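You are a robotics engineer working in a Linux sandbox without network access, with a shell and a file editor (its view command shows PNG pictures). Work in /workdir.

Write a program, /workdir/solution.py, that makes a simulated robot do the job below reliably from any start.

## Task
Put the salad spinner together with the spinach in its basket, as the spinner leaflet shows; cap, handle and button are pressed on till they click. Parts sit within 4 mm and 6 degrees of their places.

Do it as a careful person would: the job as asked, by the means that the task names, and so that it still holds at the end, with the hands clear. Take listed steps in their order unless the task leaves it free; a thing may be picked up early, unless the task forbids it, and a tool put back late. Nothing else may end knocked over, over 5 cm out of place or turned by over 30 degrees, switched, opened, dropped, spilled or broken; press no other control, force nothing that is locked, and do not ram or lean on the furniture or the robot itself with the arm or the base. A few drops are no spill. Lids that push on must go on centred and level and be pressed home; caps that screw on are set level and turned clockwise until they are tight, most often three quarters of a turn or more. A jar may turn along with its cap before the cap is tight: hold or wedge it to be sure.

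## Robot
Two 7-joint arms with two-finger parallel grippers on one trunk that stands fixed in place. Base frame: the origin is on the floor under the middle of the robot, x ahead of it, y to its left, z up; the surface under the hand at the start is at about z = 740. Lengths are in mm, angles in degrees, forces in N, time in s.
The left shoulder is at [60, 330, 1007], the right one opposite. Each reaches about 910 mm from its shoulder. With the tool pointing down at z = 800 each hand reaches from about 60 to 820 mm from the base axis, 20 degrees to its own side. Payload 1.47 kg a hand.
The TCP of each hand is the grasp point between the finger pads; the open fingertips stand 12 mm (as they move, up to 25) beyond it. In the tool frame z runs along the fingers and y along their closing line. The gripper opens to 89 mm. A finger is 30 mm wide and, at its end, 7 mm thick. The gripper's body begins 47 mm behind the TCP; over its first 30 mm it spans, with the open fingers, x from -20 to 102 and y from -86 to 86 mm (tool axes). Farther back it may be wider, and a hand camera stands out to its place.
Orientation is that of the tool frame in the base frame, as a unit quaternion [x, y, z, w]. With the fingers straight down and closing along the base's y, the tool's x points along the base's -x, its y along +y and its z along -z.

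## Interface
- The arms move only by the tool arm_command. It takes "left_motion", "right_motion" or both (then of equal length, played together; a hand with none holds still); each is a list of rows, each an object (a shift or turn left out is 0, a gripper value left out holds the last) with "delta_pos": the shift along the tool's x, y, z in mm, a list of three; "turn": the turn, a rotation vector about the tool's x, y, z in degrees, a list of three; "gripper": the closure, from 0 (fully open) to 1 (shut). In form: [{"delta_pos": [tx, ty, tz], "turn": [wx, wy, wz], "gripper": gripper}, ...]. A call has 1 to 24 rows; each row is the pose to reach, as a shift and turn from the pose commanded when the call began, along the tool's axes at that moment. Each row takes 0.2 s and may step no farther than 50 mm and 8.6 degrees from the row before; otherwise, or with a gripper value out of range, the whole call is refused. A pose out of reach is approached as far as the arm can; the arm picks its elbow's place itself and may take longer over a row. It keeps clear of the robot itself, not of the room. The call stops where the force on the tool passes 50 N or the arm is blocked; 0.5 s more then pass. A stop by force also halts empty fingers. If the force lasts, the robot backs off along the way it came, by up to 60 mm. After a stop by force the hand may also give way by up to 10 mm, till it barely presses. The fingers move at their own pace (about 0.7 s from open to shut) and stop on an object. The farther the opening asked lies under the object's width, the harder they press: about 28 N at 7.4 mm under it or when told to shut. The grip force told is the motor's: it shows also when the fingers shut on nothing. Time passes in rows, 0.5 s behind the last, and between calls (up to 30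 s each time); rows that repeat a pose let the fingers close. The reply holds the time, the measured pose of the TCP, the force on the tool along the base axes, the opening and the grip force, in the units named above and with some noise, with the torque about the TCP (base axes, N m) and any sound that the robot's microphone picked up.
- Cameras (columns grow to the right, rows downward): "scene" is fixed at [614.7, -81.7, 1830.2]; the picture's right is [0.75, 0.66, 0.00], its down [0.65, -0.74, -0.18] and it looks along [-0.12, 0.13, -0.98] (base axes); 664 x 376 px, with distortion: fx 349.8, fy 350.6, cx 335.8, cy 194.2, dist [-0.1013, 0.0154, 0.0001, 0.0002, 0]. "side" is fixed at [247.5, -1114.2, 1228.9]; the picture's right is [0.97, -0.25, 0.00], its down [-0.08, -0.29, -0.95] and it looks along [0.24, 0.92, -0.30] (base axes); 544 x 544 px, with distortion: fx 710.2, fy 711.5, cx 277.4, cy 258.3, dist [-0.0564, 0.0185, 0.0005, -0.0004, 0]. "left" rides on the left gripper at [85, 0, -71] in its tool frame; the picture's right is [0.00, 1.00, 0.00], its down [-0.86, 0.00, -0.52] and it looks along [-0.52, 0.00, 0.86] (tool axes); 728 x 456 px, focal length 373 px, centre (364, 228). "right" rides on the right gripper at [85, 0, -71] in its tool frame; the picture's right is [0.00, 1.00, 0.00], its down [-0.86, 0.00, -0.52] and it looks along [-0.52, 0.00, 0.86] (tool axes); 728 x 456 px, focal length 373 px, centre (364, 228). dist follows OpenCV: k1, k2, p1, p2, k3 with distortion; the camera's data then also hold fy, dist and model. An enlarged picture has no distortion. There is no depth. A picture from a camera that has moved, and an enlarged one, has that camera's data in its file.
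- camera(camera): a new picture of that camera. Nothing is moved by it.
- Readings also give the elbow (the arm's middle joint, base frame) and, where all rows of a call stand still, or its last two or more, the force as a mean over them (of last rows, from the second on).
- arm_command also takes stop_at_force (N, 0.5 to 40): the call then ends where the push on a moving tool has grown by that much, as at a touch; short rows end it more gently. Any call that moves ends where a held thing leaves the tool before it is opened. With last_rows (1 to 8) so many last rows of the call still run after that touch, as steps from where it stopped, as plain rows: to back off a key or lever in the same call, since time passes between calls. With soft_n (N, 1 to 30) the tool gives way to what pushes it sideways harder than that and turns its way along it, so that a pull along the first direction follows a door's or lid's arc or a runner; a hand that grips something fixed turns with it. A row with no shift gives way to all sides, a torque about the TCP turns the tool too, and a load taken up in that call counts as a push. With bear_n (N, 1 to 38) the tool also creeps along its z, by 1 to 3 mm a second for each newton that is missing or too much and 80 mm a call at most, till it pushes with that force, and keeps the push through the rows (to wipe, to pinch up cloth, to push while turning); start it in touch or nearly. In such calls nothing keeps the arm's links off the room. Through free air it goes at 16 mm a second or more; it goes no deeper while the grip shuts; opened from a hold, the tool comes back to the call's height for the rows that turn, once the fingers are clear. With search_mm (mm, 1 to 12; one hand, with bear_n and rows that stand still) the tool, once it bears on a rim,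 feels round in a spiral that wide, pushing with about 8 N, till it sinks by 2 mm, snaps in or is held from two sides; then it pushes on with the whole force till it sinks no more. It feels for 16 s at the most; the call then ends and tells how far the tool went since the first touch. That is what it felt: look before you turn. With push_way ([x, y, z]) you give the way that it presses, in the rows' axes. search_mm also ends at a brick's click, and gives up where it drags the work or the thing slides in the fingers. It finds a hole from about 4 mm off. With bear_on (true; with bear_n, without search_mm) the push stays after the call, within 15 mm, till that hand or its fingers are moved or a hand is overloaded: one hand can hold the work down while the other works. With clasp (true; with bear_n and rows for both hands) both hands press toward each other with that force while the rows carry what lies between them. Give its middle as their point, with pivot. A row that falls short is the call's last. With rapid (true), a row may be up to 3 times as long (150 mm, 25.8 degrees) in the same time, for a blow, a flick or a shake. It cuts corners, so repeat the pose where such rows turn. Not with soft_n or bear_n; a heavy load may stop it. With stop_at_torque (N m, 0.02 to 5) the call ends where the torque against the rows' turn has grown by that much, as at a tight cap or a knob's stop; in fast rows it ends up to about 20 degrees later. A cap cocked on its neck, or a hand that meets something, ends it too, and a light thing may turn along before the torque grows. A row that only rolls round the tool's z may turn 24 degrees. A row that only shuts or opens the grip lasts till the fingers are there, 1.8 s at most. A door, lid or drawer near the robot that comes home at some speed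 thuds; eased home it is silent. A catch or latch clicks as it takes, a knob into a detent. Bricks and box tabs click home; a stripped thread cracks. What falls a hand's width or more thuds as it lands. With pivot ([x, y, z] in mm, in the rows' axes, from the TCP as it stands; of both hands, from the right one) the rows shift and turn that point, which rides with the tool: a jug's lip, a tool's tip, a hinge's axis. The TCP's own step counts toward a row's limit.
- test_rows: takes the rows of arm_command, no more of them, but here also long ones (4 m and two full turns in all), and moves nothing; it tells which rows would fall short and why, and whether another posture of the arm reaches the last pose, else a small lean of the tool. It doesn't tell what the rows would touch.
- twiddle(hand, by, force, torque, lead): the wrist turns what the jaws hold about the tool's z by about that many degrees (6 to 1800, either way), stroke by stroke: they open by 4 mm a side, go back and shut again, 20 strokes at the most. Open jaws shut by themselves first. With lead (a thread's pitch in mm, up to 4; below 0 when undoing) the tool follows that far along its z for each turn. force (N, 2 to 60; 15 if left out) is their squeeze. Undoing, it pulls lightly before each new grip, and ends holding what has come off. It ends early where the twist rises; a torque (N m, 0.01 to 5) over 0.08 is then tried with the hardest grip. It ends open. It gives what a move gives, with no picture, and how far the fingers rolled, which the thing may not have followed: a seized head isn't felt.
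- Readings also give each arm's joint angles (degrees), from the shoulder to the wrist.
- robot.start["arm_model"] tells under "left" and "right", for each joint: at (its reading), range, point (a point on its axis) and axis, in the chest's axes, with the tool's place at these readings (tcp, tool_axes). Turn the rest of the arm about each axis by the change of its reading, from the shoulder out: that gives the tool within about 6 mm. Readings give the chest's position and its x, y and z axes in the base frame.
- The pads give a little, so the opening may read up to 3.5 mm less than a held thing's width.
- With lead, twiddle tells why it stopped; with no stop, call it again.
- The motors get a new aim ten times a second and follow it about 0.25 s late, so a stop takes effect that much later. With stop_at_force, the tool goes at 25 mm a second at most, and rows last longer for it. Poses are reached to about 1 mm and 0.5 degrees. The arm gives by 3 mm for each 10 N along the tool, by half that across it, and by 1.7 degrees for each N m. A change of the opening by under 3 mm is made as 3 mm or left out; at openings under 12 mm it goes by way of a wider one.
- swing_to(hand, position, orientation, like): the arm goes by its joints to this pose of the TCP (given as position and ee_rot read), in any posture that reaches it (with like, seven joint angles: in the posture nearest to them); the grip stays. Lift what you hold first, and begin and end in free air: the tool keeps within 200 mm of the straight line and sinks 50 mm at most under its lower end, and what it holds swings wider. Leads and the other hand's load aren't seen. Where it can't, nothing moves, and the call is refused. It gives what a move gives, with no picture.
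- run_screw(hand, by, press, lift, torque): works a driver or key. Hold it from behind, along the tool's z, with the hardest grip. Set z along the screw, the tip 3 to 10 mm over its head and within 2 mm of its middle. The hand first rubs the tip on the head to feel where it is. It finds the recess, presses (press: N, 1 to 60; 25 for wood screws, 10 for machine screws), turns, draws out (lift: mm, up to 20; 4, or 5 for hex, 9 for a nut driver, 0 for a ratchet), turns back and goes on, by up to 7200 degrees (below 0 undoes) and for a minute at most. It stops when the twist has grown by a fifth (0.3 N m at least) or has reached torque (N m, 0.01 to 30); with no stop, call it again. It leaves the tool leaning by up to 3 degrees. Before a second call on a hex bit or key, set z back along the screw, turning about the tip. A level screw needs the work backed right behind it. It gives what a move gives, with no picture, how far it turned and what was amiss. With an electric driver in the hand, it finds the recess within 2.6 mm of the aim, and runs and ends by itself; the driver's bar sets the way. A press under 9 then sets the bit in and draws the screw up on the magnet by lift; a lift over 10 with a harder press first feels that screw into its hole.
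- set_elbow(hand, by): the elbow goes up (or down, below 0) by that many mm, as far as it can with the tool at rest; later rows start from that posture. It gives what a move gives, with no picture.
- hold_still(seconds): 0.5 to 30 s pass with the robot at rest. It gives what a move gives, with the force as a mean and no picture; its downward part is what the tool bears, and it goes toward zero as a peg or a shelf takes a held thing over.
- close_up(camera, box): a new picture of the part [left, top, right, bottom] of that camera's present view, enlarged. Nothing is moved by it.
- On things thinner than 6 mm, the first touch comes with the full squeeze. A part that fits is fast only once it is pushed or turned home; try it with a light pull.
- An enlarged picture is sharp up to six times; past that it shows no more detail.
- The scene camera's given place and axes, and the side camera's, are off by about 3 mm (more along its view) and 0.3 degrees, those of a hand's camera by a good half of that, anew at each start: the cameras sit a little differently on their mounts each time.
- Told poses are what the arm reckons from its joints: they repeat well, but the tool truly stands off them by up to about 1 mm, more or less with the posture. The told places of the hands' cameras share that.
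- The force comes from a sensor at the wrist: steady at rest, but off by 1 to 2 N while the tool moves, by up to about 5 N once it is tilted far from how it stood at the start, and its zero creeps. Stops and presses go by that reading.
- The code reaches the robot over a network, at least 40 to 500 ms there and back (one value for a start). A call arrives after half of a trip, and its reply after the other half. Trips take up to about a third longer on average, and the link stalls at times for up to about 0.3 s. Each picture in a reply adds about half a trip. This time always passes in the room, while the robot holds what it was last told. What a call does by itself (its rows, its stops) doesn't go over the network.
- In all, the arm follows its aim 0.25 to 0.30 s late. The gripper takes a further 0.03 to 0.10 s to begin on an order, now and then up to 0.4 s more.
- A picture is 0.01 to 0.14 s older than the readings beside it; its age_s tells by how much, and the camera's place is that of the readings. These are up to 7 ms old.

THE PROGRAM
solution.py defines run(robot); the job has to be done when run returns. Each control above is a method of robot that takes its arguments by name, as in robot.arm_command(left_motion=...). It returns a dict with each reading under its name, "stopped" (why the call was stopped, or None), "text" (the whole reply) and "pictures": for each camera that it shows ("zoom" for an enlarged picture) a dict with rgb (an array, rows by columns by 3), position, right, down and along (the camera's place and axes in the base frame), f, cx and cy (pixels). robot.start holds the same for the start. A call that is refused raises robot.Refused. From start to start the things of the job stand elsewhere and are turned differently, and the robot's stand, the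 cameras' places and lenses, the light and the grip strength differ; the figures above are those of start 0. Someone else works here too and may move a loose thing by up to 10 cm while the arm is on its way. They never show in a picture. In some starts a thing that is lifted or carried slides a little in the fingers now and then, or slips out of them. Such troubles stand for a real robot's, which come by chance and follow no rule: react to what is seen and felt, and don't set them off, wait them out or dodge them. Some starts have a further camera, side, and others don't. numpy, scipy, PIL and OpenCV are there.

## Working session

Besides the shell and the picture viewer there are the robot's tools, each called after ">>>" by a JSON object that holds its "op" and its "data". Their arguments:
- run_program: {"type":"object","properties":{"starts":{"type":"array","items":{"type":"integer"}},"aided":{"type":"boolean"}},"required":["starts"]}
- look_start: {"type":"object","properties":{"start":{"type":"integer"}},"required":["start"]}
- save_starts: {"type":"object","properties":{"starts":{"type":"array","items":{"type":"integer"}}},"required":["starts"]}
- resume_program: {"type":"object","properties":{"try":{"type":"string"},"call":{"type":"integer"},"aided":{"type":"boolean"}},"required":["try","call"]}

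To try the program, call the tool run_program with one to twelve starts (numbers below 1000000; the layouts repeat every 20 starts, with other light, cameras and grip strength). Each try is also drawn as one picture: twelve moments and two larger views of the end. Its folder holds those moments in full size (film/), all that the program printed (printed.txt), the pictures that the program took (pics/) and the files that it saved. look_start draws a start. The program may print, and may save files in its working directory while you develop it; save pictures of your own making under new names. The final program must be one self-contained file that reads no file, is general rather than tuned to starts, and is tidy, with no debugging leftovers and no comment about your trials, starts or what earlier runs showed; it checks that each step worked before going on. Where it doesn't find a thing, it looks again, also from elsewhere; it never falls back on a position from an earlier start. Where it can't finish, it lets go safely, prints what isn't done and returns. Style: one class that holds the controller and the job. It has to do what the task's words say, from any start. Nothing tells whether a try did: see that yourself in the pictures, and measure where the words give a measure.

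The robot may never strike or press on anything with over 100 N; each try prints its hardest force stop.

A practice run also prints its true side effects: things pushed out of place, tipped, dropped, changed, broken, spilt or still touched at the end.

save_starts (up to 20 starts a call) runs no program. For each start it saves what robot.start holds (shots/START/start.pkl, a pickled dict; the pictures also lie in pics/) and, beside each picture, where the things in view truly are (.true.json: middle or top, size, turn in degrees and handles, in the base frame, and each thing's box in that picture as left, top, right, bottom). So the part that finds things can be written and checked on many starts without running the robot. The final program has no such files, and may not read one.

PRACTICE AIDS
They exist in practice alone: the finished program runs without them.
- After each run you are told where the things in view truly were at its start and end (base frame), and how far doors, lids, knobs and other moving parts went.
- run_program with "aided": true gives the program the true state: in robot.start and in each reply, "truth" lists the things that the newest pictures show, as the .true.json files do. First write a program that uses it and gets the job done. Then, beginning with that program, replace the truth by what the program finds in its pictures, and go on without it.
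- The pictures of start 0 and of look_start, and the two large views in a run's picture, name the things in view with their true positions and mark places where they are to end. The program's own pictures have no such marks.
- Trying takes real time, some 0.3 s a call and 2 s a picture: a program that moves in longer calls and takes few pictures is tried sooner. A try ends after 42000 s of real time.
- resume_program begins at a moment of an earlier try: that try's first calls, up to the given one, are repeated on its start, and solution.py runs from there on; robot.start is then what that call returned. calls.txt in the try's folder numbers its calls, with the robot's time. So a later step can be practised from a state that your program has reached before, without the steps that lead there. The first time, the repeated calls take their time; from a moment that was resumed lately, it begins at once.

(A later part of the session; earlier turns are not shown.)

```bash
cd /workdir && cat src/h_job.py
```

```text
# ------------------------------------------------------------------- the job

class SpinnerJob:
    """Finds the parts with the hand cameras and puts them together. Troubles are raised as RuntimeError."""

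    def __init__(self, robot):
        self.robot, self.state = robot, dict(robot.start)
        chest = frame(self.state['chest position'], np.transpose(self.state['chest axes']))
        self.shoulder = {hand: apply(chest, self.state['arm_model'][hand]['point'][1]) for hand in SIDE}
        self.lens = {hand: {} for hand in SIDE}
        self.bowl = Record(name='bowl', part=PARTS['bowl'], pose=None, taken=False, seated=True)
        self.steps = leaflet_steps()
        self.things = [self.bowl, *self.steps]
        self.named = {thing.name: thing for thing in self.things}
        self.ground, self.leaflet_foot = np.full(AREA, TRAY, np.float32), 0
        self.held, self.at_work, self.last_hand, self.shunned = None, None, 'left', []

    # ---- moving

    def tool(self, hand):
        return frame(self.state[hand + '_position'], Rotation.from_quat(self.state[hand + '_ee_rot']).as_matrix())

    def opening(self, hand):
        return self.state[hand + '_opening']

    def squeeze(self, hand):
        return self.state[hand + '_grip_force']

    def weight(self, hand):
        return -self.state[hand + '_contact_force'][2]

    def load(self, hand):
        return self.held.thing if self.held and self.held.hand == hand else None

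    def command(self, hand, rows, **options):
        """Play some rows. Returns why they were stopped, or None."""
        try:
            reply = self.robot.arm_command(**{hand + '_motion': rows}, **options)
        except self.robot.Refused as refusal:
            raise RuntimeError(f'a move was refused: {refusal}') from None
        self.state.update(reply)
        if self.at_work and re.search('heard:.*(snap|click)', reply['text']):
            self.at_work.clicked = True
        if self.load(hand):
            self.held.thing.pose = self.tool(hand) @ inverse(self.held.grip)
        return reply['stopped']

    def follow(self, hand, path, pace, **options):
        """Go through some poses at so many mm a row. Returns why the hand did not get to the last, or None."""
        while path:
            path = in_steps([self.tool(hand), *path], pace)
            shifts = [inverse(self.tool(hand)) @ pose for pose in path[:24]]
            rows = [{'delta_pos': shift[:3, 3].tolist(), 'turn': turn_of(shift).tolist()} for shift in shifts]
            stopped = self.command(hand, rows, **options)
            self.check_hold()
            if stopped and 'left the tool' not in stopped:
                return stopped
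            if OUT_OF_REACH in self.state['text'] and max(gap(self.tool(hand), path[:24][-1])) > 2:
                return OUT_OF_REACH
            path = path[1 + np.argmin([sum(gap(self.tool(hand), pose)) for pose in path]) if stopped else 24:]
        return None

    def move(self, hand, *path, pace=20):
        stopped = self.follow(hand, path, pace)
        if stopped:
            self.give_up(path[-1], f'the {hand} arm was stopped: {stopped}')

    def feel(self, hand, goal, pace=2.5, force=3):
        """Go gently towards a pose, till the hand touches something. Returns how far above it the hand is."""
        if self.follow(hand, [goal], pace, stop_at_force=force) == OUT_OF_REACH:
            self.give_up(goal, f'the {hand} arm cannot reach its goal')
        return self.tool(hand)[2, 3] - goal[2, 3]

    def give_up(self, goal, trouble):
        """Raise a trouble, and keep away from the pose at which it came."""
        self.shunned.append(goal)
        raise RuntimeError(trouble)

    def rise(self, hand, by):
        self.move(hand, shifted(self.tool(hand), by * Z), pace=10)

    def bear(self, hand, force, **options):
        """Push straight down with a force."""
        way = -self.tool(hand)[2, :3]
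        self.command(hand, [{'delta_pos': [0, 0, 0]}] * 8, bear_n=force, push_way=way.tolist(), **options)

    def set_fingers(self, hand, opening):
        if abs(opening - self.opening(hand)) > 1.5:
            self.command(hand, [{'gripper': float(np.clip(1 - opening / WIDEST, 0, 1))}])

    def relief(self, but=None):
        """A map of the heights of all that is known to be on the table."""
        heights = self.ground.copy()
        for thing in self.things:
            if thing.pose is not None and thing is not but:
                points = apply(thing.pose, thing.part.cloud)
                np.maximum.at(heights, cells(points), points[:, 2])
        return heights

    def overhead(self, hand, poses):
        """These poses, raised as far as the hand and its load need to pass over everything."""
        load, points = self.load(hand), hand_points(self.opening(hand))
        if load:
            points, floor = np.vstack([points, apply(inverse(self.held.grip), load.part.cloud[::7])]), TRAY + 5
        elif self.bowl.pose is None:
            floor = TABLE + 200
        else:
            floor = max(thing.pose[2, 3] + thing.part.height for thing in self.things if thing.seated)
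        heights = np.maximum(widened(self.relief(but=load), 15), floor) + 18
        return [shifted(pose, max(0, sunk(heights, apply(pose, points))) * Z) for pose in poses]

    def crossing(self, hand, goal):
        """Poses from the hand's to a goal, with the wrist turning the way round that its last joint allows."""
        start, shoulder = self.tool(hand), self.shoulder[hand]
        joint = -SIDE[hand] * self.state[hand + '_joint angles'][6]
        skew = wrap(joint - wrist_roll(shoulder, start))
        last = np.clip(wrap(wrist_roll(shoulder, goal) + skew), -172, 172)
        poses = [(start + share * (goal - start), joint + share * (last - joint)) for share in np.linspace(0, 1, 25)]
        return [rolled(shoulder, pose[:3, 3], unit(pose[:3, 2]), roll - skew) for pose, roll in poses]

    def travel(self, hand, goal, opening=None):
        """Rise above everything, cross over, and come down gently on a pose."""
        self.unwind(hand, 95)
        if not (self.cross(hand, goal) or self.cross(hand, goal)):
            self.unwind(hand, 0)
            if not self.cross(hand, goal):
                self.give_up(goal, f'the {hand} arm cannot reach its goal')
        if opening is not None:
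            self.set_fingers(hand, opening)
        if self.tool(hand)[2, 3] > goal[2, 3] + 3 and self.feel(hand, goal, pace=5, force=6) > 4:
            self.give_up(goal, f'something is in the way of the {hand} hand')

    def cross(self, hand, goal):
        """Cross over to a pose, with a load as low as may be. Returns whether the hand is then above that pose."""
        path, pace = self.crossing(hand, goal), 35
        if self.load(hand):
            low = [shifted(pose, (min(path[0][2, 3], goal[2, 3]) - pose[2, 3]) * Z) for pose in path[:-1]]
            path, pace = ramped(self.overhead(hand, [*low, goal])), 25
        else:
            path = self.overhead(hand, path)
        if path[0][2, 3] > self.tool(hand)[2, 3] + 3:
            self.follow(hand, path[:1], 20)
        if self.tool(hand)[2, 3] > path[0][2, 3] - 12 and self.follow(hand, path[1:], pace) not in (None, OUT_OF_REACH):
            raise RuntimeError(f'the {hand} arm has met something')
        distance, angle = gap(self.tool(hand), path[-1])
        return distance < 8 and angle < 4

    def unwind(self, hand, limit):
        """Swing an arm back to its plain posture if its upper arm is twisted by more than a limit, or if its
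        wrist is bent the wrong way; the swing then begins with the fingers pointing forward."""
        joints, wrist = self.state[hand + '_joint angles'], np.array([400, 260 * SIDE[hand], TABLE + 320 + WRIST])
        if abs(joints[2]) < limit and joints[5] > 0:
            return
        rest, ready = (rolled(self.shoulder[hand], wrist + WRIST * way, way, 0)
                       for way in (-Z, -Z if joints[5] > 0 else turn(-50 * Y) @ -Z))
        if self.cross(hand, ready) or self.cross(hand, ready) or self.tool(hand)[2, 3] > TABLE + 200:
            quaternion = Rotation.from_matrix(rest[:3, :3]).as_quat()
            try:
                self.state.update(self.robot.swing_to(hand=hand, position=rest[:3, 3].tolist(),
                                                      orientation=quaternion.tolist(), like=PLAIN_POSTURE))
            except self.robot.Refused:
                print(f'The {hand} arm keeps its posture.')

    def effort(self, hand, pose):
        """How awkward a pose is, counting against it that it has failed before."""
        failed = sum(distance < 150 and angle < 20 for distance, angle in (gap(pose, bad) for bad in self.shunned))
        return strain(self.shoulder[hand], pose) + 8 * failed

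    def detour(self, hand, pose):
        """The cost of going to a pose: its effort, that of leaving it upwards, and the turn of the wrist."""
        shoulder = self.shoulder[hand]
        roll = wrist_roll(shoulder, pose) - wrist_roll(shoulder, self.tool(hand))
        return self.effort(hand, pose) + strain(shoulder, shifted(pose, 35 * Z)) + abs(roll) / 90

    def look_at(self, hand, place, distance, slant=0):
        """Bring a hand's camera over a place, nearer than asked if the arm is too short."""
        options = [(40 * (1 - share), looking(place, share * distance, yaw, slant))
                   for share in (1, 0.85) for yaw in range(0, 360, 30)]
        self.travel(hand, min(options, key=lambda option: option[0] + self.detour(hand, option[1]))[1], WIDEST)

    def post(self, hand):
        """Where an idle hand waits, with its camera on the spinner."""
        return looking(self.bowl.pose[:3, 3] + 70 * Z, 450, -90 * SIDE[hand], 55)

    def hand_for(self, place):
        """The hand on the side of a place; the other one is sent to its post."""
        aside = place[1] - self.bowl.pose[1, 3]
        hand = self.last_hand if abs(aside) < 90 else 'left' if aside > 0 else 'right'
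        self.park(OTHER[hand])
        return hand

    def park(self, hand):
        if gap(self.tool(hand), self.post(hand))[0] > 25:
            self.travel(hand, self.post(hand), WIDEST)

    # ---- seeing

    def photo(self, hand):
        picture = self.robot.camera(camera=hand)['pictures'][hand]
        return make_view(picture, self.tool(hand), self.opening(hand), **self.lens[hand])

    def zoom(self, hand, place, radius):
        """An enlarged view of what lies within a radius of a place."""
        local = apply(inverse(self.tool(hand) @ LENS), place)
        scale = FOCAL / max(local[2], 30)
        half = PICTURE / 2 * np.clip(2 * radius * scale / PICTURE[1], 1 / 6, 1)
        middle = np.clip(scale * local[:2] + PICTURE / 2, half, PICTURE - half)
        box = np.round([*(middle - half), *(middle + half)]).astype(int).tolist()
        picture = self.robot.close_up(camera=hand, box=box)['pictures']['zoom']
        return make_view(picture, self.tool(hand), self.opening(hand), **self.lens[hand])

    def covering(self, thing):
        """The shapes and poses of what may hide a thing on the spinner."""
        return [(other.part.shape, other.pose) for other in self.things
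                if other is not thing and other.name != 'spinach' and self.over_spinner(other)]

    def survey(self):
        """Look down on the table with both hands: fix the cameras, and find the bowl, the parts and the leaflet."""
        views = {}
        for hand in SIDE:
            self.travel(hand, looking(np.array([520, 260 * SIDE[hand], TRAY]), 430, 180, 0), WIDEST)
            picture = self.robot.camera(camera=hand)['pictures'][hand]
            raw = make_view(picture, self.tool(hand), self.opening(hand))
            self.lens[hand] = {'mount': camera_mount(raw), 'balance': colour_balance(raw)}
            views[hand] = make_view(picture, self.tool(hand), self.opening(hand), **self.lens[hand])
        if not self.search(self.bowl, views, np.array([520, 0, TABLE]), 330):
            raise RuntimeError('the bowl is not to be seen')
        self.bowl.pose = upright([*self.bowl.pose[:2, 3], TABLE], LID_YAW)
        self.fence()
        for thing in self.steps:
            self.search(thing, views, np.array([520, 0, TRAY]), 650)
        self.fence()

    def fence(self):
        """Keep out of the leaflet's slope, which begins behind the bowl and behind all parts seen so far."""
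        self.leaflet_foot = max(self.leaflet_foot, self.bowl.pose[0, 3] + 155, *(
            middle_of(thing)[0] + thing.part.radius + 15 * (not thing.taken) for thing in self.steps
            if thing.pose is not None and abs(thing.pose[1, 3] - self.bowl.pose[1, 3]) < 290))
        x, y = np.indices(AREA) * CELL
        behind = np.abs(y - AREA[1] * CELL / 2 - self.bowl.pose[1, 3]) < 285
        self.ground = np.float32(np.clip(TABLE + 1.4 * (x - self.leaflet_foot) * behind, TRAY, TABLE + 275))

    def search(self, thing, views, centre, reach):
        """Look for a thing in wide views, and make sure of each likely spot in an enlarged one."""
        found = [(score, place, hand) for hand, view in views.items()
                 for score, place in spots(view, thing.part, centre, reach, most=7)
                 if score > 0.22 and self.room_for(thing, place, view.origin)]
        found.sort(key=lambda spot: -spot[0])
        return any(self.identify(hand, thing, place) for _, place, hand in found[:4])

    def behind_spinner(self, place, eye):
        sight = place + (eye - place) * np.arange(0, 100, 20)[:, None] / (eye - place)[2]
        return np.hypot(*(sight - self.bowl.pose[:3, 3]).T[:2]).min() < 84

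    def blind(self, thing, tool):
        """Whether the spinner hides a thing on the table from the camera of a hand just above a pose."""
        return not self.over_spinner(thing) and self.behind_spinner(middle_of(thing), (tool @ LENS)[:3, 3] + 30 * Z)

    def room_for(self, thing, place, eye):
        """Whether a place is not on the leaflet, nor seen through the spinner, nor that of another thing."""
        if self.bowl.pose is not None and self.behind_spinner(place, eye):
            return False
        return self.ground[cells(place)] < TRAY + (120 if thing.taken else 40) and all(
            np.linalg.norm((middle_of(other) - place)[:2]) > min(other.part.radius, thing.part.radius)
            for other in self.things if other is not thing and other.pose is not None)

    def identify(self, hand, thing, place):
        """Measure a thing that may rest at a place. Returns whether it is there."""
        part = thing.part
        view = self.zoom(hand, place + part.height / 2 * Z, part.radius + 25)
        score, place = max(spots(view, part, place, 10, most=1), default=(0, place), key=lambda spot: spot[0])
        if thing.name == 'spinach':
            return score > 0.5 and self.accept(thing, view, upright(place))
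        pose, score = pose_near(view, part, place, self.covering(thing), thing.taken or thing.name == 'handle')
< truncated lines 277-467 >
...n sorted(options, key=lambda option: option[0])[:60] if homes else ():
            rest = min((upright(home, yaw) @ rest for home in homes for yaw in range(0, 360, 30)),
                       key=lambda pose: rate(width)(pose @ grip) + apart(pose, thing.pose) / 100)
            if max(cost, rate(width)(rest @ grip)) < 100:
                return Record(hand=hand, thing=thing, width=width, grip=grip, rest=rest, tries=0)
        self.last_hand = OTHER[hand]
        raise RuntimeError(f'there is no way to take the {thing.name}')

    # ---- handling

    def check_hold(self):
        """Raise if the part that should be in the fingers is not."""
        if self.held and (self.squeeze(self.held.hand) < 0.6 or self.opening(self.held.hand) < 1.5):
            thing, self.held = self.held.thing, None
            raise RuntimeError(f'the {thing.name} has slipped out of the fingers')

    def grasp(self, hold):
        """Close the fingers on a part, on spinach only till it is felt. Returns whether the hold is as it should be."""
        if hold.thing.name != 'spinach':
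            self.set_fingers(hold.hand, 0)
            return -4 < self.opening(hold.hand) - hold.width < 2.5 if hold.tries else self.opening(hold.hand) > 9
        for opening, enough in ((43.3, 2.5), (40, 2.5), (36.7, 1.2), (33.5, 1.2)):
            self.command(hold.hand, [{'gripper': 1 - opening / WIDEST}] * 3)
            if self.squeeze(hold.hand) > enough:
                return True
        return False

    def hover(self, hand, thing):
        """Plan a hold, bring the open fingers just above the part, and measure it from there. Returns the hold."""
        for turn_known in (lean(thing.pose) < 30, True, True):
            hold = self.plan(hand, thing)
            goal, heights = thing.pose @ hold.grip, apply(thing.pose, thing.part.cloud)[:, 2]
            tips, foot = apply(goal, fingertip(hold.width) * Z), np.array([*middle_of(thing)[:2], heights.min()])
            self.travel(hand, shifted(goal, (heights.max() + 15 - tips[2]) * way_out(thing, goal)), hold.width + 9)
            if not (self.blind(thing, goal) or self.inspect(hand, thing, turn_known=turn_known)
                    or thing.taken and self.identify(hand, thing, foot)):
                break
            if gap(goal, thing.pose @ hold.grip)[1] < 12:
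                return hold
        raise RuntimeError(f'the {thing.name} is no longer where it was')

    def take(self, hand, thing):
        hold = self.hover(hand, thing)
        goal = thing.pose @ hold.grip
        under_rim = max(0, RIM + 0.5 - apply(goal, hand_points(hold.width))[:, 2].min())
        goal = shifted(goal, thing.by_rim * under_rim * Z)
        self.move(hand, shifted(goal, (self.tool(hand)[2, 3] - goal[2, 3] - 4) * way_out(thing, goal)), pace=4)
        unloaded = self.weight(hand)
        if self.feel(hand, goal) > max(3, under_rim + 0.5):
            self.give_up(goal, f'the fingers cannot get down to the {thing.name}')
        if self.state['stopped']:
            self.rise(hand, 1.2)
        if not self.grasp(hold):
            self.set_fingers(hand, max(hold.width, self.opening(hand)) + 9)
            raise RuntimeError(f'the fingers do not close well on the {thing.name}')
        if not thing.taken:
            thing.home = np.array([*thing.pose[:2, 3], TRAY])
        hold.grip, thing.taken, thing.clicked = inverse(thing.pose) @ self.tool(hand), True, False
        self.held, self.last_hand = hold, hand
        self.rise(hand, 8)
        thing.by_rim = under_rim > 0 and self.weight(hand) - unloaded > 1.4
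        if thing.by_rim:
            self.feel(hand, goal)
            self.let_go()
            raise RuntimeError(f"the tray's rim is caught with the {thing.name}")
        self.rise(hand, 12)

    def measure_hold(self):
        """See how the part sits in the fingers. Returns by how many mm or degrees it has slid or tilted."""
        hand, thing, before = self.held.hand, self.held.thing, self.held.thing.pose
        if thing.name == 'spinach':
            return 0
        part, axes = thing.part, self.tool(hand)[:3, :3]
        view = self.zoom(hand, middle_of(thing), part.radius + part.height / 3 + 12)
        spin = 4 * (thing.name != 'disc')
        pose, score = measure(view, part, [thing.pose], lattice(np.zeros(3), 4, 0.8, axes.T[:2]),
                              [2, 1, 1, 1, 2, spin], axes=axes, turn_known=thing.name != 'gear')
        if score < 0.55:
            pivot = frame(apply(thing.pose, [thing.at, 0, thing.middle]))
            turns = [*lattice(np.zeros(3), 9, 3, axes.T[:3 if spin else 2]), *lattice(np.zeros(3), 24, 3, axes.T[1:2])]
            guesses = [pivot @ frame(axes=turn(vector)) @ inverse(pivot) @ thing.pose for vector in turns]
            other, better = measure(view, part, guesses, lattice(np.zeros(3), 13, 1, axes.T[::2]),
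                                    [2, 1, 2, 2, 3, spin], axes=axes)
            if better > score + 0.05:
                pose, score = other, better
        if score > 0.3:
            thing.pose, self.held.grip = pose, inverse(pose) @ self.tool(hand)
        return max(apart(before, thing.pose), lean(inverse(before) @ thing.pose))

    def placing(self):
        hand, thing = self.held.hand, self.held.thing
        rate, now = self.rater(hand, thing, thing.width), self.tool(hand)
        return min(self.placings(thing, self.held.grip),
                   key=lambda way: way[0] + rate(way[1]) + gap(now, way[1])[1] / 60)[1]

    def sight_seat(self, hand, thing):
        """Measure a seat with the camera of the hand that holds its part. Returns whether it is seen."""
        base, mark = self.named[thing.base], thing.mark
        view = self.zoom(hand, apply(base.pose, mark.cloud.mean(0)), 48)
        pose, score = measure(view, mark, [base.pose], lattice(np.zeros(3), 6, 0.75),
                              [2, 2, 0.4, 0, 0, 5 * bool(mark.period)], self.covering(base), turn_known=False)
        if score > 0.35:
            base.pose = level(pose, base.pose[2, 3], bearing(base.pose[:3, 0]), mark.period)
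        return score > 0.35

    def put(self):
        hand, thing = self.held.hand, self.held.thing
        self.held.tries -= 1
        for _ in range(4):
            put = self.placing()
            self.travel(hand, self.lookout(thing, put) if thing.mark else self.overhead(hand, [put])[0])
            if self.measure_hold() > 3:
                continue
            if thing.mark and self.sight_seat(hand, thing) or not self.watch_spinner(OTHER[hand]):
                break
        else:
            raise RuntimeError(f'the {thing.name} and its seat do not stay where they are')
        put = min((pose for _, pose in self.placings(thing, self.held.grip)), key=lambda pose: sum(gap(pose, put)))
        height = self.tool(hand)[2, 3] - put[2, 3]
        self.move(hand, shifted(put, (height - 3) * Z), pace=12)
        self.move(hand, shifted(put, (height - 8) * Z), pace=3)
        if height > 45 and self.feel(hand, shifted(put, 28 * Z), pace=5, force=5) > 4:
            raise RuntimeError(f'something is in the way of the {thing.name}')
        self.insert(hand, thing, put)
        self.let_go()

    def insert(self, hand, thing, put):
        """Lower a held part onto its seat; if it catches, let it slide in, then feel for the way in."""
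        if thing.name == 'spinach':
            short, allowed = self.feel(hand, put, pace=2), 20
        else:
            short, allowed = self.feel(hand, shifted(put, -6 * Z), pace=2) - 6, 3.5
            for enough, options in ((2.5, {'soft_n': 1}), (allowed, {'search_mm': 4}))[:2 - self.held.tries]:
                if short > enough:
                    self.bear(hand, 7, **options)
                    self.bear(hand, 1, soft_n=1)
                    self.check_hold()
                    short = self.tool(hand)[2, 3] - put[2, 3]
        if short > allowed:
            self.rise(hand, 25)
            raise RuntimeError(f'the {thing.name} does not go onto its seat')

    def let_go(self):
        hold, self.held = self.held, None
        self.set_fingers(hold.hand, hold.width + (6 if hold.thing.name == 'spinach' else 9))
        self.rise(hold.hand, 30)

    def set_down(self):
        """Set the held part down where it is to rest or, if the hand cannot get there, right below the hand."""
        hand, goal = self.held.hand, self.held.rest @ self.held.grip
        self.held.tries -= 1
        if self.held.tries > -3:
            self.travel(hand, shifted(goal, 20 * Z))
        else:
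            goal = frame([*self.tool(hand)[:2, 3], TRAY], self.tool(hand)[:3, :3])
        self.feel(hand, shifted(goal, -10 * Z))
        self.let_go()

    def confirm(self, hand, thing):
        """See whether a part sits on its seat, and count it to the spinner if it does. Returns whether it is seen."""
        if thing.name == 'spinach':
            return self.count_spinach(hand, thing)
        seat, part = self.seat_of(thing), thing.part
        thing.pose, thing.seated, last = seat, False, thing.pose
        self.look_at(hand, middle_of(thing), 190 + 1.3 * part.radius, slant=15)
        if not self.inspect(hand, thing, tilt=2, turn_known=False, enough=0.56 if part.radius > 35 else 0.4):
            thing.pose = last
            return False
        proud = thing.pose[2, 3] - seat[2, 3] + part.radius * np.radians(lean(thing.pose))
        twist = abs(wrap(bearing(thing.pose[:3, 0]) - bearing(seat[:3, 0]))) * (thing.name == 'wheel')
        if apart(thing.pose, seat) < 7 and proud < 4.2 and twist < 4:
            thing.pose = level(thing.pose, seat[2, 3], bearing(seat[:3, 0]), part.period)
            if not thing.mark:
                self.move_spinner(shifted(self.bowl.pose, (thing.pose - self.bowl.pose)[:3, 3] * [1, 1, 0]))
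            thing.seated = True
        return True

    def count_spinach(self, hand, thing):
        """See whether one more bunch is in the basket, and choose a free seat for the next."""
        basket, bunches = self.named['basket'].pose, [other for other in self.steps if other.name == 'spinach']
        self.look_at(hand, basket[:3, 3], 300)
        bearings = spinach_bearings(self.zoom(hand, basket[:3, 3], 65), basket)
        thing.seated = len(bearings) > sum(bunch.seated for bunch in bunches)
        free = max(range(0, 360, 5), key=lambda angle: min([120, *np.abs(wrap(np.subtract(bearings, angle)))]))
        for bunch in bunches:
            if bunch.seated and bearings:
                bunch.pose = upright(basket[:3, 3] + 33 * heading(bearings.pop(0)) + 3 * Z)
            else:
                bunch.seat = 31.5 * heading(free - bearing(basket[:3, 0])) + 8 * Z
        return thing.seated

    def gauge_base(self, thing):
        """Measure the part that is to carry a thing, with the hand that is going to bring it."""
        base, before = self.named[thing.base], self.named[thing.base].pose
        hand = self.hand_for(middle_of(thing) if thing.pose is not None else before[:3, 3])
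        self.look_at(hand, middle_of(base), 190 + 1.5 * base.part.radius, slant=10)
        if self.inspect(hand, base, turn_known=False):
            base.pose = level(base.pose, before[2, 3], bearing(before[:3, 0]), base.part.period)
        else:
            self.watch_spinner(OTHER[hand])

    def fetch(self, thing):
        """Find a part and take it, unless it turns out to be on its seat."""
        fallen = thing.taken and apart(thing.pose, self.bowl.pose) < 115 + thing.part.radius
        hand = fallen and self.hand_for(self.bowl.pose[:3, 3])
        if fallen:
            self.watch_spinner(OTHER[hand], needed=False)
        if not (fallen and (self.confirm(hand, thing) or self.search_spinner(hand, thing))):
            if thing.name not in ('spinach', 'gear'):
                self.gauge_base(thing)
            hand = self.find(thing)
        if not thing.seated:
            self.take(hand, thing)

    def assemble(self, thing):
        """Bring a part onto its seat, from wherever it is now."""
        self.at_work = thing
        if self.held and self.held.tries <= 0:
            self.set_down()
        if not self.held:
            self.fetch(thing)
        if self.held:
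            if not self.held.tries:
                raise RuntimeError(f'the {thing.name} must first be set down in a better pose')
            self.put()
            self.confirm(self.last_hand, thing)
        if not thing.seated:
            raise RuntimeError(f'the {thing.name} is not seen on its seat')
        if thing.click and not thing.clicked:
            self.press(thing)

    def press(self, thing):
        """Press a part down with the shut fingers, harder and harder, till it clicks."""
        place = apply(thing.pose, thing.part.height * Z) + fingertip(0) * Z
        hand, goal = min(((hand, frame(place, pointing(yaw))) for hand in SIDE for yaw in range(0, 360, 30)),
                         key=lambda choice: self.detour(*choice) + 4 * (choice[0] != self.last_hand))
        self.park(OTHER[hand])
        self.travel(hand, shifted(goal, 20 * Z), 0)
        self.move(hand, shifted(goal, 12 * Z), pace=3)
        if not 2 < self.feel(hand, shifted(goal, -6 * Z), pace=2) < 10:
            raise RuntimeError(f'the {thing.name} is not felt where it was seen')
        forces = []
        for force in (4, 8, 14, 20, 26, 32, 38):
            if not thing.clicked:
                self.bear(hand, force, soft_n=1)
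                forces.append(force)
        for force in (*forces[-2::-1], 1):
            self.bear(hand, force, soft_n=1)
        self.rise(hand, 25)
        if not thing.clicked:
            raise RuntimeError(f'the {thing.name} does not click')

    # ---- the whole job

    def persist(self, action, *arguments):
        """Do something, and try again when there is trouble."""
        for tries_left in range(11, -1, -1):
            try:
                return action(*arguments)
            except RuntimeError as trouble:
                if not tries_left:
                    raise
                print(f'Trying again: {trouble}.')

    def withdraw(self):
        """Put back what is still held, and take the hands clear."""
        if self.held:
            self.set_down()
        if self.bowl.pose is not None:
            for hand in SIDE:
                self.park(hand)

    def run(self):
        try:
            self.persist(self.survey)
            for thing in self.steps:
                self.persist(self.assemble, thing)
            print('The salad spinner is together.')
        except RuntimeError as trouble:
            missing = [thing.name for thing in self.steps if not thing.seated or thing.click and not thing.clicked]
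            print(f'Stopped because {trouble}. Not yet in place:', ', '.join(missing))
        try:
            self.persist(self.withdraw)
        except RuntimeError as trouble:
            print(f'The hands may not be clear: {trouble}.')


def run(robot):
    SpinnerJob(robot).run()
```

```bash
cd /workdir && sed -n 272,472p src/h_job.py
```

```text
        view = self.zoom(hand, place + part.height / 2 * Z, part.radius + 25)
        score, place = max(spots(view, part, place, 10, most=1), default=(0, place), key=lambda spot: spot[0])
        if thing.name == 'spinach':
            return score > 0.5 and self.accept(thing, view, upright(place))
        pose, score = pose_near(view, part, place, self.covering(thing), thing.taken or thing.name == 'handle')
        return score > (0.4 if thing.name == 'gear' else 0.52) and self.accept(thing, view, pose)

    def accept(self, thing, view, pose):
        """Note a thing's pose if a view has its colour there. Returns whether it has."""
        if not coloured(view, thing.part, pose):
            return False
        thing.pose = right_way_up(view, pose) if thing.name == 'cap' and thing.taken else pose
        return True

    def search_spinner(self, hand, thing):
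        """Look for a part that has fallen onto the spinner. Returns whether it is there."""
        if thing.name == 'spinach':
            return False
        deck = np.array([*self.bowl.pose[:2, 3], TABLE + 99])
        for slant in (18, -8):
            self.look_at(hand, deck, 330, slant)
            if (self.search_rim if thing.part.radius > 35 else self.search_deck)(hand, thing, deck):
                return True
        return False

    def search_deck(self, hand, thing, deck):
        """Look for a small part on the lid or on the wheel."""
        view, wheel = self.photo(hand), self.named['wheel']
        found = [place for score, place in spots(view, thing.part, deck, 80, most=4)
                 if score > 0.15 and apart(frame(place), self.bowl.pose) < 90]
        for place in found[:2]:
            raised = place + (view.origin - place) * wheel.part.hull[0, 1] / (view.origin - place)[2]
            on_wheel = wheel.seated and apart(frame(raised), wheel.pose) < wheel.part.radius
            if self.identify(hand, thing, raised if on_wheel else place):
                return True
        return False

    def search_rim(self, hand, thing, deck):
        """Look for a large part that sits askew on the spinner or leans against it."""
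        view, part, others = self.photo(hand), thing.part, self.covering(thing)
        pose, score = pose_among(view, part, perches(view, part, self.relief(but=thing), deck), others)
        if score < 0.35:
            return False
        view = self.zoom(hand, apply(pose, part.height / 2 * Z), part.radius + 30)
        pose, score = pose_among(view, part, [pose], others)
        return score > 0.5 and self.accept(thing, view, pose)

    def inspect(self, hand, thing, reach=7, tilt=0.5, turn_known=True, enough=0.4):
        """Measure a thing near where it is thought to be. Returns whether it is there."""
        part = thing.part
        view = self.zoom(hand, middle_of(thing), part.radius + part.height / 3 + reach + 5)
        if thing.name == 'spinach':
            return any(score > 0.4 and np.linalg.norm(place - thing.pose[:3, 3]) < reach
                       for score, place in spots(view, part, thing.pose[:3, 3], reach + 4, most=1))
        tilt = max(tilt, 2 * (lean(thing.pose) > 2))
        pose, score = measure(view, part, [thing.pose], lattice(np.zeros(3), reach, 1),
                              [2, 2, 1 + tilt, tilt, tilt, 5 * bool(part.period or lean(thing.pose) > 5)],
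                              self.covering(thing), turn_known=turn_known)
        return score > enough and self.accept(thing, view, pose)

    def over_spinner(self, thing):
        return thing.pose is not None and self.bowl.pose is not None and apart(thing.pose, self.bowl.pose) < 120 and (
            thing.seated or middle_of(thing)[2] > TABLE + 60 or apart(thing.pose, self.bowl.pose) < 60)

    def find(self, thing):
        """Look for a loose part where it was last, then all over the table. Returns the hand that is to take it."""
        x, y = self.bowl.pose[:2, 3]
        places = [np.array([x + dx, y + side * dy, TRAY]) for dx, dy in ((-30, 270), (90, 430), (-130, 120), (110, 130))
                  for side in (1, -1)]
        if thing.pose is not None:
            last = np.array([*middle_of(thing)[:2], TRAY])
            places = [last, *sorted(places, key=lambda place: np.linalg.norm(place - last))]
        for place in places:
            hand = self.hand_for(place)
            self.unwind(hand, 35)
            self.look_at(hand, place, 400)
            view = self.photo(hand)
            if self.search(thing, {hand: view}, place, 40) or self.search(thing, {hand: view}, place, 330):
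                self.review(thing, hand, view)
                self.fence()
                return self.hand_for(middle_of(thing))
        raise RuntimeError(f'the {thing.name} is not to be seen')

    def review(self, thing, hand, view):
        """Follow up those of a thing's neighbours that are no longer where they were."""
        for other in self.steps:
            if other is not thing and not other.seated and other.pose is not None and apart(other.pose, thing.pose) < 220:
                place = np.array([*middle_of(other)[:2], TRAY])
                if max((score for score, _ in spots(view, other.part, place, 5, most=1)), default=1) < 0.2:
                    self.search(other, {hand: view}, place, 120)

    def watch_spinner(self, hand, needed=True):
        """See from a hand's post whether the spinner has been moved, and follow it. Returns whether it has."""
        self.park(hand)
        pose = self.bowl_near(hand, self.bowl.pose)
        if pose is None:
            pose = self.bowl_near(hand, best_shift(self.photo(hand), BOWL_FROM_ASIDE.shape, [self.bowl.pose],
                                                   lattice(np.zeros(3), 130, 2.5), self.covering(self.bowl), blur=1.5))
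        if pose is None and needed:
            raise RuntimeError('the spinner is not to be seen')
        if pose is None or apart(pose, self.bowl.pose) < 4:
            return False
        before, top = self.bowl.pose, self.named['lid' if self.named['lid'].seated else 'disc']
        self.move_spinner(upright([*pose[:2, 3], TABLE], bearing(pose[:3, 0])))
        if top.seated:
            view = self.zoom(hand, middle_of(top), top.part.radius + 20)
            pose, score = measure(view, top.part, [top.pose], lattice(np.zeros(3), 8, 1), [2, 2, 1, 0, 0, 5],
                                  self.covering(top), turn_known=False)
            if score > 0.4:
                pose = level(pose, top.pose[2, 3], bearing(top.pose[:3, 0]), top.part.period)
                self.move_spinner(pose @ inverse(top.pose) @ self.bowl.pose)
        return apart(before, self.bowl.pose) > 4

    def bowl_near(self, hand, guess):
        view = self.zoom(hand, guess[:3, 3] + 45 * Z, 110)
        pose, score = measure(view, BOWL_FROM_ASIDE, [guess], lattice(np.zeros(3), 10, 1), [3, 3, 0.5, 0, 0, 0],
                              self.covering(self.bowl))
        return pose if score > 0.36 else None

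    def move_spinner(self, pose):
        """Note that the bowl has a new pose, and all that sits in it too."""
        change = pose @ inverse(self.bowl.pose)
        for thing in self.things:
            if thing.seated:
                thing.pose = change @ thing.pose

    # ---- planning

    def seat_of(self, thing):
        return self.named[thing.base].pose @ frame(thing.seat)

    def crowding(self, but, opening):
        """A function that rates how close a hand at a pose comes to the things on the table."""
        heights, points = self.relief(but), hand_points(opening)
        layers = [(widened(heights, margin), cost) for margin, cost in ((0, 100), (2, 8), (6, 3), (12, 1))]
        return lambda pose: sum(cost for layer, cost in layers if sunk(layer, apply(pose, points)) > 0.5)

    def placings(self, thing, grip):
        """The ways to put a part, held in some way, on its seat, as (mm that it is let fall, tool pose)."""
        seats, falls = spun(self.seat_of(thing), range(0, 360, thing.part.period or 15)), [0]
        if thing.name == 'spinach':
            grip, falls = frame(Z * (thing.middle + apply(inverse(grip), thing.middle * Z)[2]), pointing(0)), [0, 26]
        return [(fall, shifted(seat @ grip, fall * Z)) for fall in falls for seat in seats]

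    def lookout(self, thing, put):
        """The pose near that for putting a part from which the hand's camera sees past the part onto its seat."""
        ahead = put[:3, 0] * [1, 1, 0] * (lean(put) > 130)
        return shifted(put, 40 * Z - ahead * (50 - (self.seat_of(thing) - put)[:3, 3] @ ahead))

    def rater(self, hand, thing, width):
        """A function that gives the cost of working at a tool pose with a part that is held where it is so wide."""
        crowding, other_hand, known = self.crowding(thing, width + 9), self.post(OTHER[hand]), {}

        def rate(pose):
            key = (np.round(pose, 2) + 0.0).tobytes()
            if key not in known:
                on_seat = thing.mark and apart(pose, self.seat_of(thing)) < 45
                above = self.lookout(thing, pose)[:3, 3] if on_seat else np.array([*pose[:2, 3], TABLE + 180])
                high = posture(self.shoulder[hand], above, pose[:3, 2])[0]
                elbow_room = gap(pose @ frame(-WRIST * Z), other_hand)[0]
                cost = self.effort(hand, pose) + 100 * (high > 646) + np.interp(elbow_room, [110, 130, 180], [100, 4, 0])
                known[key] = cost + (crowding(pose) if cost < 100 else 0)
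            return known[key]
        return rate

    def plan(self, hand, thing):
        """The best way to hold a part, for taking it as it lies and for putting it on its seat."""
        rate, options = self.rater(hand, thing, thing.width), []
        for pitch, grip in grips(thing):
            take = thing.pose @ grip
            slant = 180 - lean(take)
            if slant < 50 and rate(take) < 100:
                roll = wrist_roll(self.shoulder[hand], take)
                cost = min(fall + rate(put) + abs(wrist_roll(self.shoulder[hand], put) - roll) / 180
                           for fall, put in self.placings(thing, grip))
                cost += rate(take) + 6 * self.blind(thing, take) + thing.sag * abs(grip[1, 1])
                options.append((cost + slant / 3 + 8 * abs(take[2, 1]) + 3 * (pitch < -45), grip))
        cost, grip = min(options, key=lambda option: option[0], default=(100, None))
        if cost < 100:
            return Record(hand=hand, thing=thing, width=thing.width, grip=grip, rest=thing.pose, tries=2)
        return self.plan_righting(hand, thing)

    def plan_righting(self, hand, thing):
        """How to take a small part that lies badly, and how to set it down in the open: upright, or else lying."""
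        rate, options = cache(lambda width: self.rater(hand, thing, width)), []
        for cost, width, take in loose_grips(thing) if thing.part.radius < 35 else ():
            cost += rate(width)(take) + 6 * self.blind(thing, take) + (180 - lean(take)) / 15
            grip, points = inverse(thing.pose) @ take, hand_points(width + 9)
            for pitch in range(-24, 67, 6) if cost < 100 else ():
                rest = resting(thing.part, np.zeros(3), pointing(0, pitch) @ grip[:3, :3].T)
                if apply(rest @ grip, points)[:, 2].min() > 1:
                    options.append((cost + abs(pitch) / 15 + letting_go(thing.part, lean(rest)), width, grip, rest))
        heights = widened(self.relief(but=thing), thing.part.radius + 11)
        homes = [other.home for other in self.steps if other.seated and other.part.radius > 25
                 and heights[cells(other.home)] < RIM and (other.home[1] - self.bowl.pose[1, 3]) * SIDE[hand] > 0]
        for cost, width, grip, rest in sorted(options, key=lambda option: option[0])[:60] if homes else ():
            rest = min((upright(home, yaw) @ rest for home in homes for yaw in range(0, 360, 30)),
                       key=lambda pose: rate(width)(pose @ grip) + apart(pose, thing.pose) / 100)
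            if max(cost, rate(width)(rest @ grip)) < 100:
                return Record(hand=hand, thing=thing, width=width, grip=grip, rest=rest, tries=0)
        self.last_hand = OTHER[hand]
```

```bash
cd /workdir && cat lg.sh sm.sh build.sh rv.py ja.py; cat tails/log.py; grep -n -i "trouble\|trying\|slip" runs/038_start231/log.txt | head -20; wc -l runs/038_start231/log.txt
```

```text
#!/bin/bash
# lg.sh run from to : compact view of a log
sed -E 's/\["(left|right) joints allow[^"]*"(, )?\]?//; s/stopped in row ([0-9]+) \((left|right) hand\): the force on the tool.*/TOUCH/; s/ J( -?[0-9]+){6}/ J7/; s/  +/ /g' runs/$1*/log.txt | awk -v a=$2 -v b=$3 '/^[0-9]+ /{n=$1} n>=a && n<=b' | cut -c1-${4:-190}
#!/bin/bash
# sm.sh run : summary of drops, troubles and results
grep -nE "^(DROP|DONE|PRINT)" runs/$1*/log.txt | sed -E 's/runs.[0-9]+_start//; s/.?log.txt//; s/PRINT Trying again: //; s/ row [0-9]+ [0-9]+ from \[[^]]*\]//; s/ z [0-9.]+ err.*true//; s/\.0//g; s/DONE True/OK/; s/'"'"'//g' | grep -vE "lost\.|slipped out$2" | uniq -c -f1 | sed -E 's/^ +1 //; s/^ +//' | cut -c1-150
#!/bin/bash
cd /workdir; cat src/[a-y]_*.py $(for t in "$@"; do echo tails/$t.py; done) > solution.py; python3 -m py_compile solution.py
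from dev import *
def run_dir(r): return sorted(glob.glob(f'/workdir/runs/{r}*'))[0]
_M={}
def vload(r,k):
    d=pickle.load(open(f'{run_dir(r)}/v{k:03d}.pkl','rb')); d['rgb']=cv2.imdecode(d['rgb'],1)
    if 'shift' in d['lens']:
        for q in (2,4):
            e=pickle.load(open(f'{run_dir(r)}/v{q:03d}.pkl','rb'))
            if (e['lens']['shift']==d['lens']['shift']).all():
                if (r,q) not in _M: e['rgb']=cv2.imdecode(e['rgb'],1); _M[r,q]=camera_mount(make_view(e,e['tool'],e['opening']))
                d['lens']=dict(mount=_M[r,q],balance=d['lens']['balance']); break
    v=make_view(d,d['tool'],d['opening'],**d['lens']); v.truth=d['truth']; v.poses=d['poses']; v.why=d['why']; v.k=k
    try: v.fit=pickle.load(open(f'{run_dir(r)}/v{k:03d}.fit','rb'))
    except FileNotFoundError: v.fit=None
    return v
def show(v,items=None):
    v2=Record(**vars(v)); v2.rgb=np.clip(v.rgb,0,255)
    im=overlay(v2,items if items is not None else [(PARTS[v.fit[0]].shape,v.fit[1])] if v.fit else [])
    cv2.putText(im,f'{v.k} {v.why}',(5,18),0,0.6,(255,0,255),2); return im
if __name__=='__main__':
    ims=[]; r=None
    for a in sys.argv[3:]:
        if ':' in a: r,a=a.split(':')
        ims.append(show(vload(r,int(a))))
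    sheet(ims,'/workdir/v.png',int(sys.argv[1]),float(sys.argv[2]))
from rv import *
class R: pass
def job_at(run,k):
    v=vload(run,k); st=int(run_dir(run).split('start')[-1])
    r=R(); r.start=pickle.load(open(sorted(glob.glob('/workdir/shots/*'))[0]+'/start.pkl','rb')); j=SpinnerJob(r)
    for t,(n,p,s) in zip(j.things,v.poses): t.pose,t.seated=p,s; t.home=None if p is None else np.array([*p[:2,3],TRAY])
    j.fence(); return j,v


# ---- development logging
import pickle,sys,time,traceback
np.set_printoptions(precision=1,suppress=True,linewidth=200)
_L=open('log.txt','w',buffering=1); _D=Record(k=0,truth=[],job=None,calls=0)
def log(*a): _print(*a,file=_L)
_print=print
def print(*a): _print(*a); log('PRINT',*a)
def _kind(part): return 'bowl' if part is BOWL_FROM_ASIDE else [k for k,p in PARTS.items() if p is part or any(part.shape[0] is b for b in p.shape)][0]
def _err(kind,pose):
    h=PARTS[kind].height; c=apply(pose,h/2*Z); T=[t for t in _D.truth if t['name'].endswith(kind)]
    if not T: return 'at %s lean %.1f yaw %.1f'%(pose[:3,3],lean(pose),bearing(pose[:3,0]))
    t=min(T,key=lambda t:np.linalg.norm(t['centre']-c)); p=PARTS[kind].period
    if kind=='bowl': c=apply(pose,47.5*Z)
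    return 'z %.1f err %s yaw %.1f lean %.1f/%s true %s'%(pose[2,3],c-t['centre'],wrap(bearing(pose[:3,0])-t['yaw'],p) if p else 0,lean(pose),t['tilt'],t['centre'])
def _caller(n=2): return sys._getframe(n).f_code.co_name
_measure=measure
def measure(view,part,*a,**k):
    pose,s=_measure(view,part,*a,**k)
    log('  MEASURE',_caller(),_caller(3),_kind(part),'#%d'%view.k,'score %.2f'%s,_err(_kind(part),pose))
    pickle.dump((_kind(part),pose,a,{q:v for q,v in k.items()}) if 0 else (_kind(part),pose),open('v%03d.fit'%view.k,'wb'))
    return pose,s
_spots=spots
def spots(view,part,centre,reach,most=4):
    r=_spots(view,part,centre,reach,most)
    log('  SPOTS',_caller(),_kind(part),'#%d'%view.k,reach,*['%.2f@%d,%d'%(s,*p[:2]) for s,p in r[:5]], _err('spinach',upright(r[0][1])) if r and part is PARTS['spinach'] and most==1 else '')
    return r
_make_view=make_view
def make_view(picture,tool,opening,**k):
    v=_make_view(picture,tool,opening,**k); _D.k+=1; v.k=_D.k
    j=_D.job
    pickle.dump(dict(picture,rgb=cv2.imencode('.jpg',picture['rgb'],[cv2.IMWRITE_JPEG_QUALITY,98,cv2.IMWRITE_JPEG_SAMPLING_FACTOR,cv2.IMWRITE_JPEG_SAMPLING_FACTOR_444])[1],tool=tool,opening=opening,lens=k,truth=_D.truth,
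        poses=[(t.name,t.pose,t.seated) for t in j.things],why=(_caller(3),_caller(4))),open('v%03d.pkl'%v.k,'wb'))
    return v
class _Robot:
    def __init__(s,r): s.r=r; s.start=r.start; s.Refused=r.Refused
    def __getattr__(s,n):
        f=getattr(s.r,n)
        def call(**k):
            r=f(**k); _D.calls+=1
            if r.get('truth'): _D.truth=r['truth']
            if n=='arm_command':
                h=[q for q in k if q.endswith('_motion')][0][:-7]; rows=k[h+'_motion']
                extra=['TOUCH' if 'as much as was asked' in l else l[:300] for l in r['text'].split('\n') if not l.startswith(('left_','right_','time','chest','left joints','right joints'))]
                st=[x.name for x in traceback.extract_stack()[-7:-2] if x.name not in('follow','persist','run','move','assemble','cross')]
                T=frame(r[h+'_position'],Rotation.from_quat(r[h+'_ee_rot']).as_matrix())
                log(_D.calls,'%.0fs'%r['time'],h[0],'/'.join(st),len(rows),np.array(r[h+'_position']),'yaw %.0f lean %.0f'%(wrap(bearing(T[:3,1])-90),180-lean(T)),'F',np.array(r[h+'_contact_force']),'o',r[h+'_opening'],r[h+'_grip_force'],'J',*np.round(r[h+'_joint angles']).astype(int).tolist(),*['%s=%s'%(q,v) for q,v in k.items() if q in('bear_n','search_mm')],extra or '')
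            elif n=='swing_to': log(_D.calls,'SWING',k['hand'],r[k['hand']+'_joint angles'],r['stopped'])
            return r
        return call
def _wrap(name,after):
    f=getattr(SpinnerJob,name)
    def g(self,*a,**k):
        r=f(self,*a,**k); after(self,r,*a,**k); return r
    g.__code__=g.__code__.replace(co_name='run'); setattr(SpinnerJob,name,g)
_wrap('sight_seat',lambda s,r,hand,t: log('  SEAT',t.name,'#%d'%_D.k,r,_err(t.base,s.named[t.base].pose)))
_wrap('confirm',lambda s,r,hand,t: log('DONE' if t.seated else 'NOTDONE',r,t.name,_err(t.name,t.pose)))
_sb=spinach_bearings
def spinach_bearings(view,b):
    r=_sb(view,b); log('  BEARINGS','#%d'%view.k,[int(a) for a in r],[(round(bearing(np.array(t['centre'])-b[:3,3]))%360,t['centre'][2],t['tilt']) for t in _D.truth if 'spinach' in t['name']]); return r
def run(robot):
    _D.job=j=SpinnerJob(_Robot(robot)); t0=time.process_time()
    try: j.run()
    except Exception: print(traceback.format_exc()[-900:])
    log('cpu',time.process_time()-t0,'calls',_D.calls)
72:PRINT Trying again: the basket has slipped out of the fingers.
117:PRINT Trying again: the basket is not to be seen.
165:PRINT Trying again: the basket is not to be seen.
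213:PRINT Trying again: the basket is not to be seen.
257:PRINT Trying again: the basket is not to be seen.
303:PRINT Trying again: the basket is not to be seen.
355:PRINT Trying again: the basket is not to be seen.
403:PRINT Trying again: the basket is not to be seen.
453:PRINT Trying again: the basket is not to be seen.
501:PRINT Trying again: the basket is not to be seen.
545:PRINT Trying again: the basket is not to be seen.
589 runs/038_start231/log.txt
```

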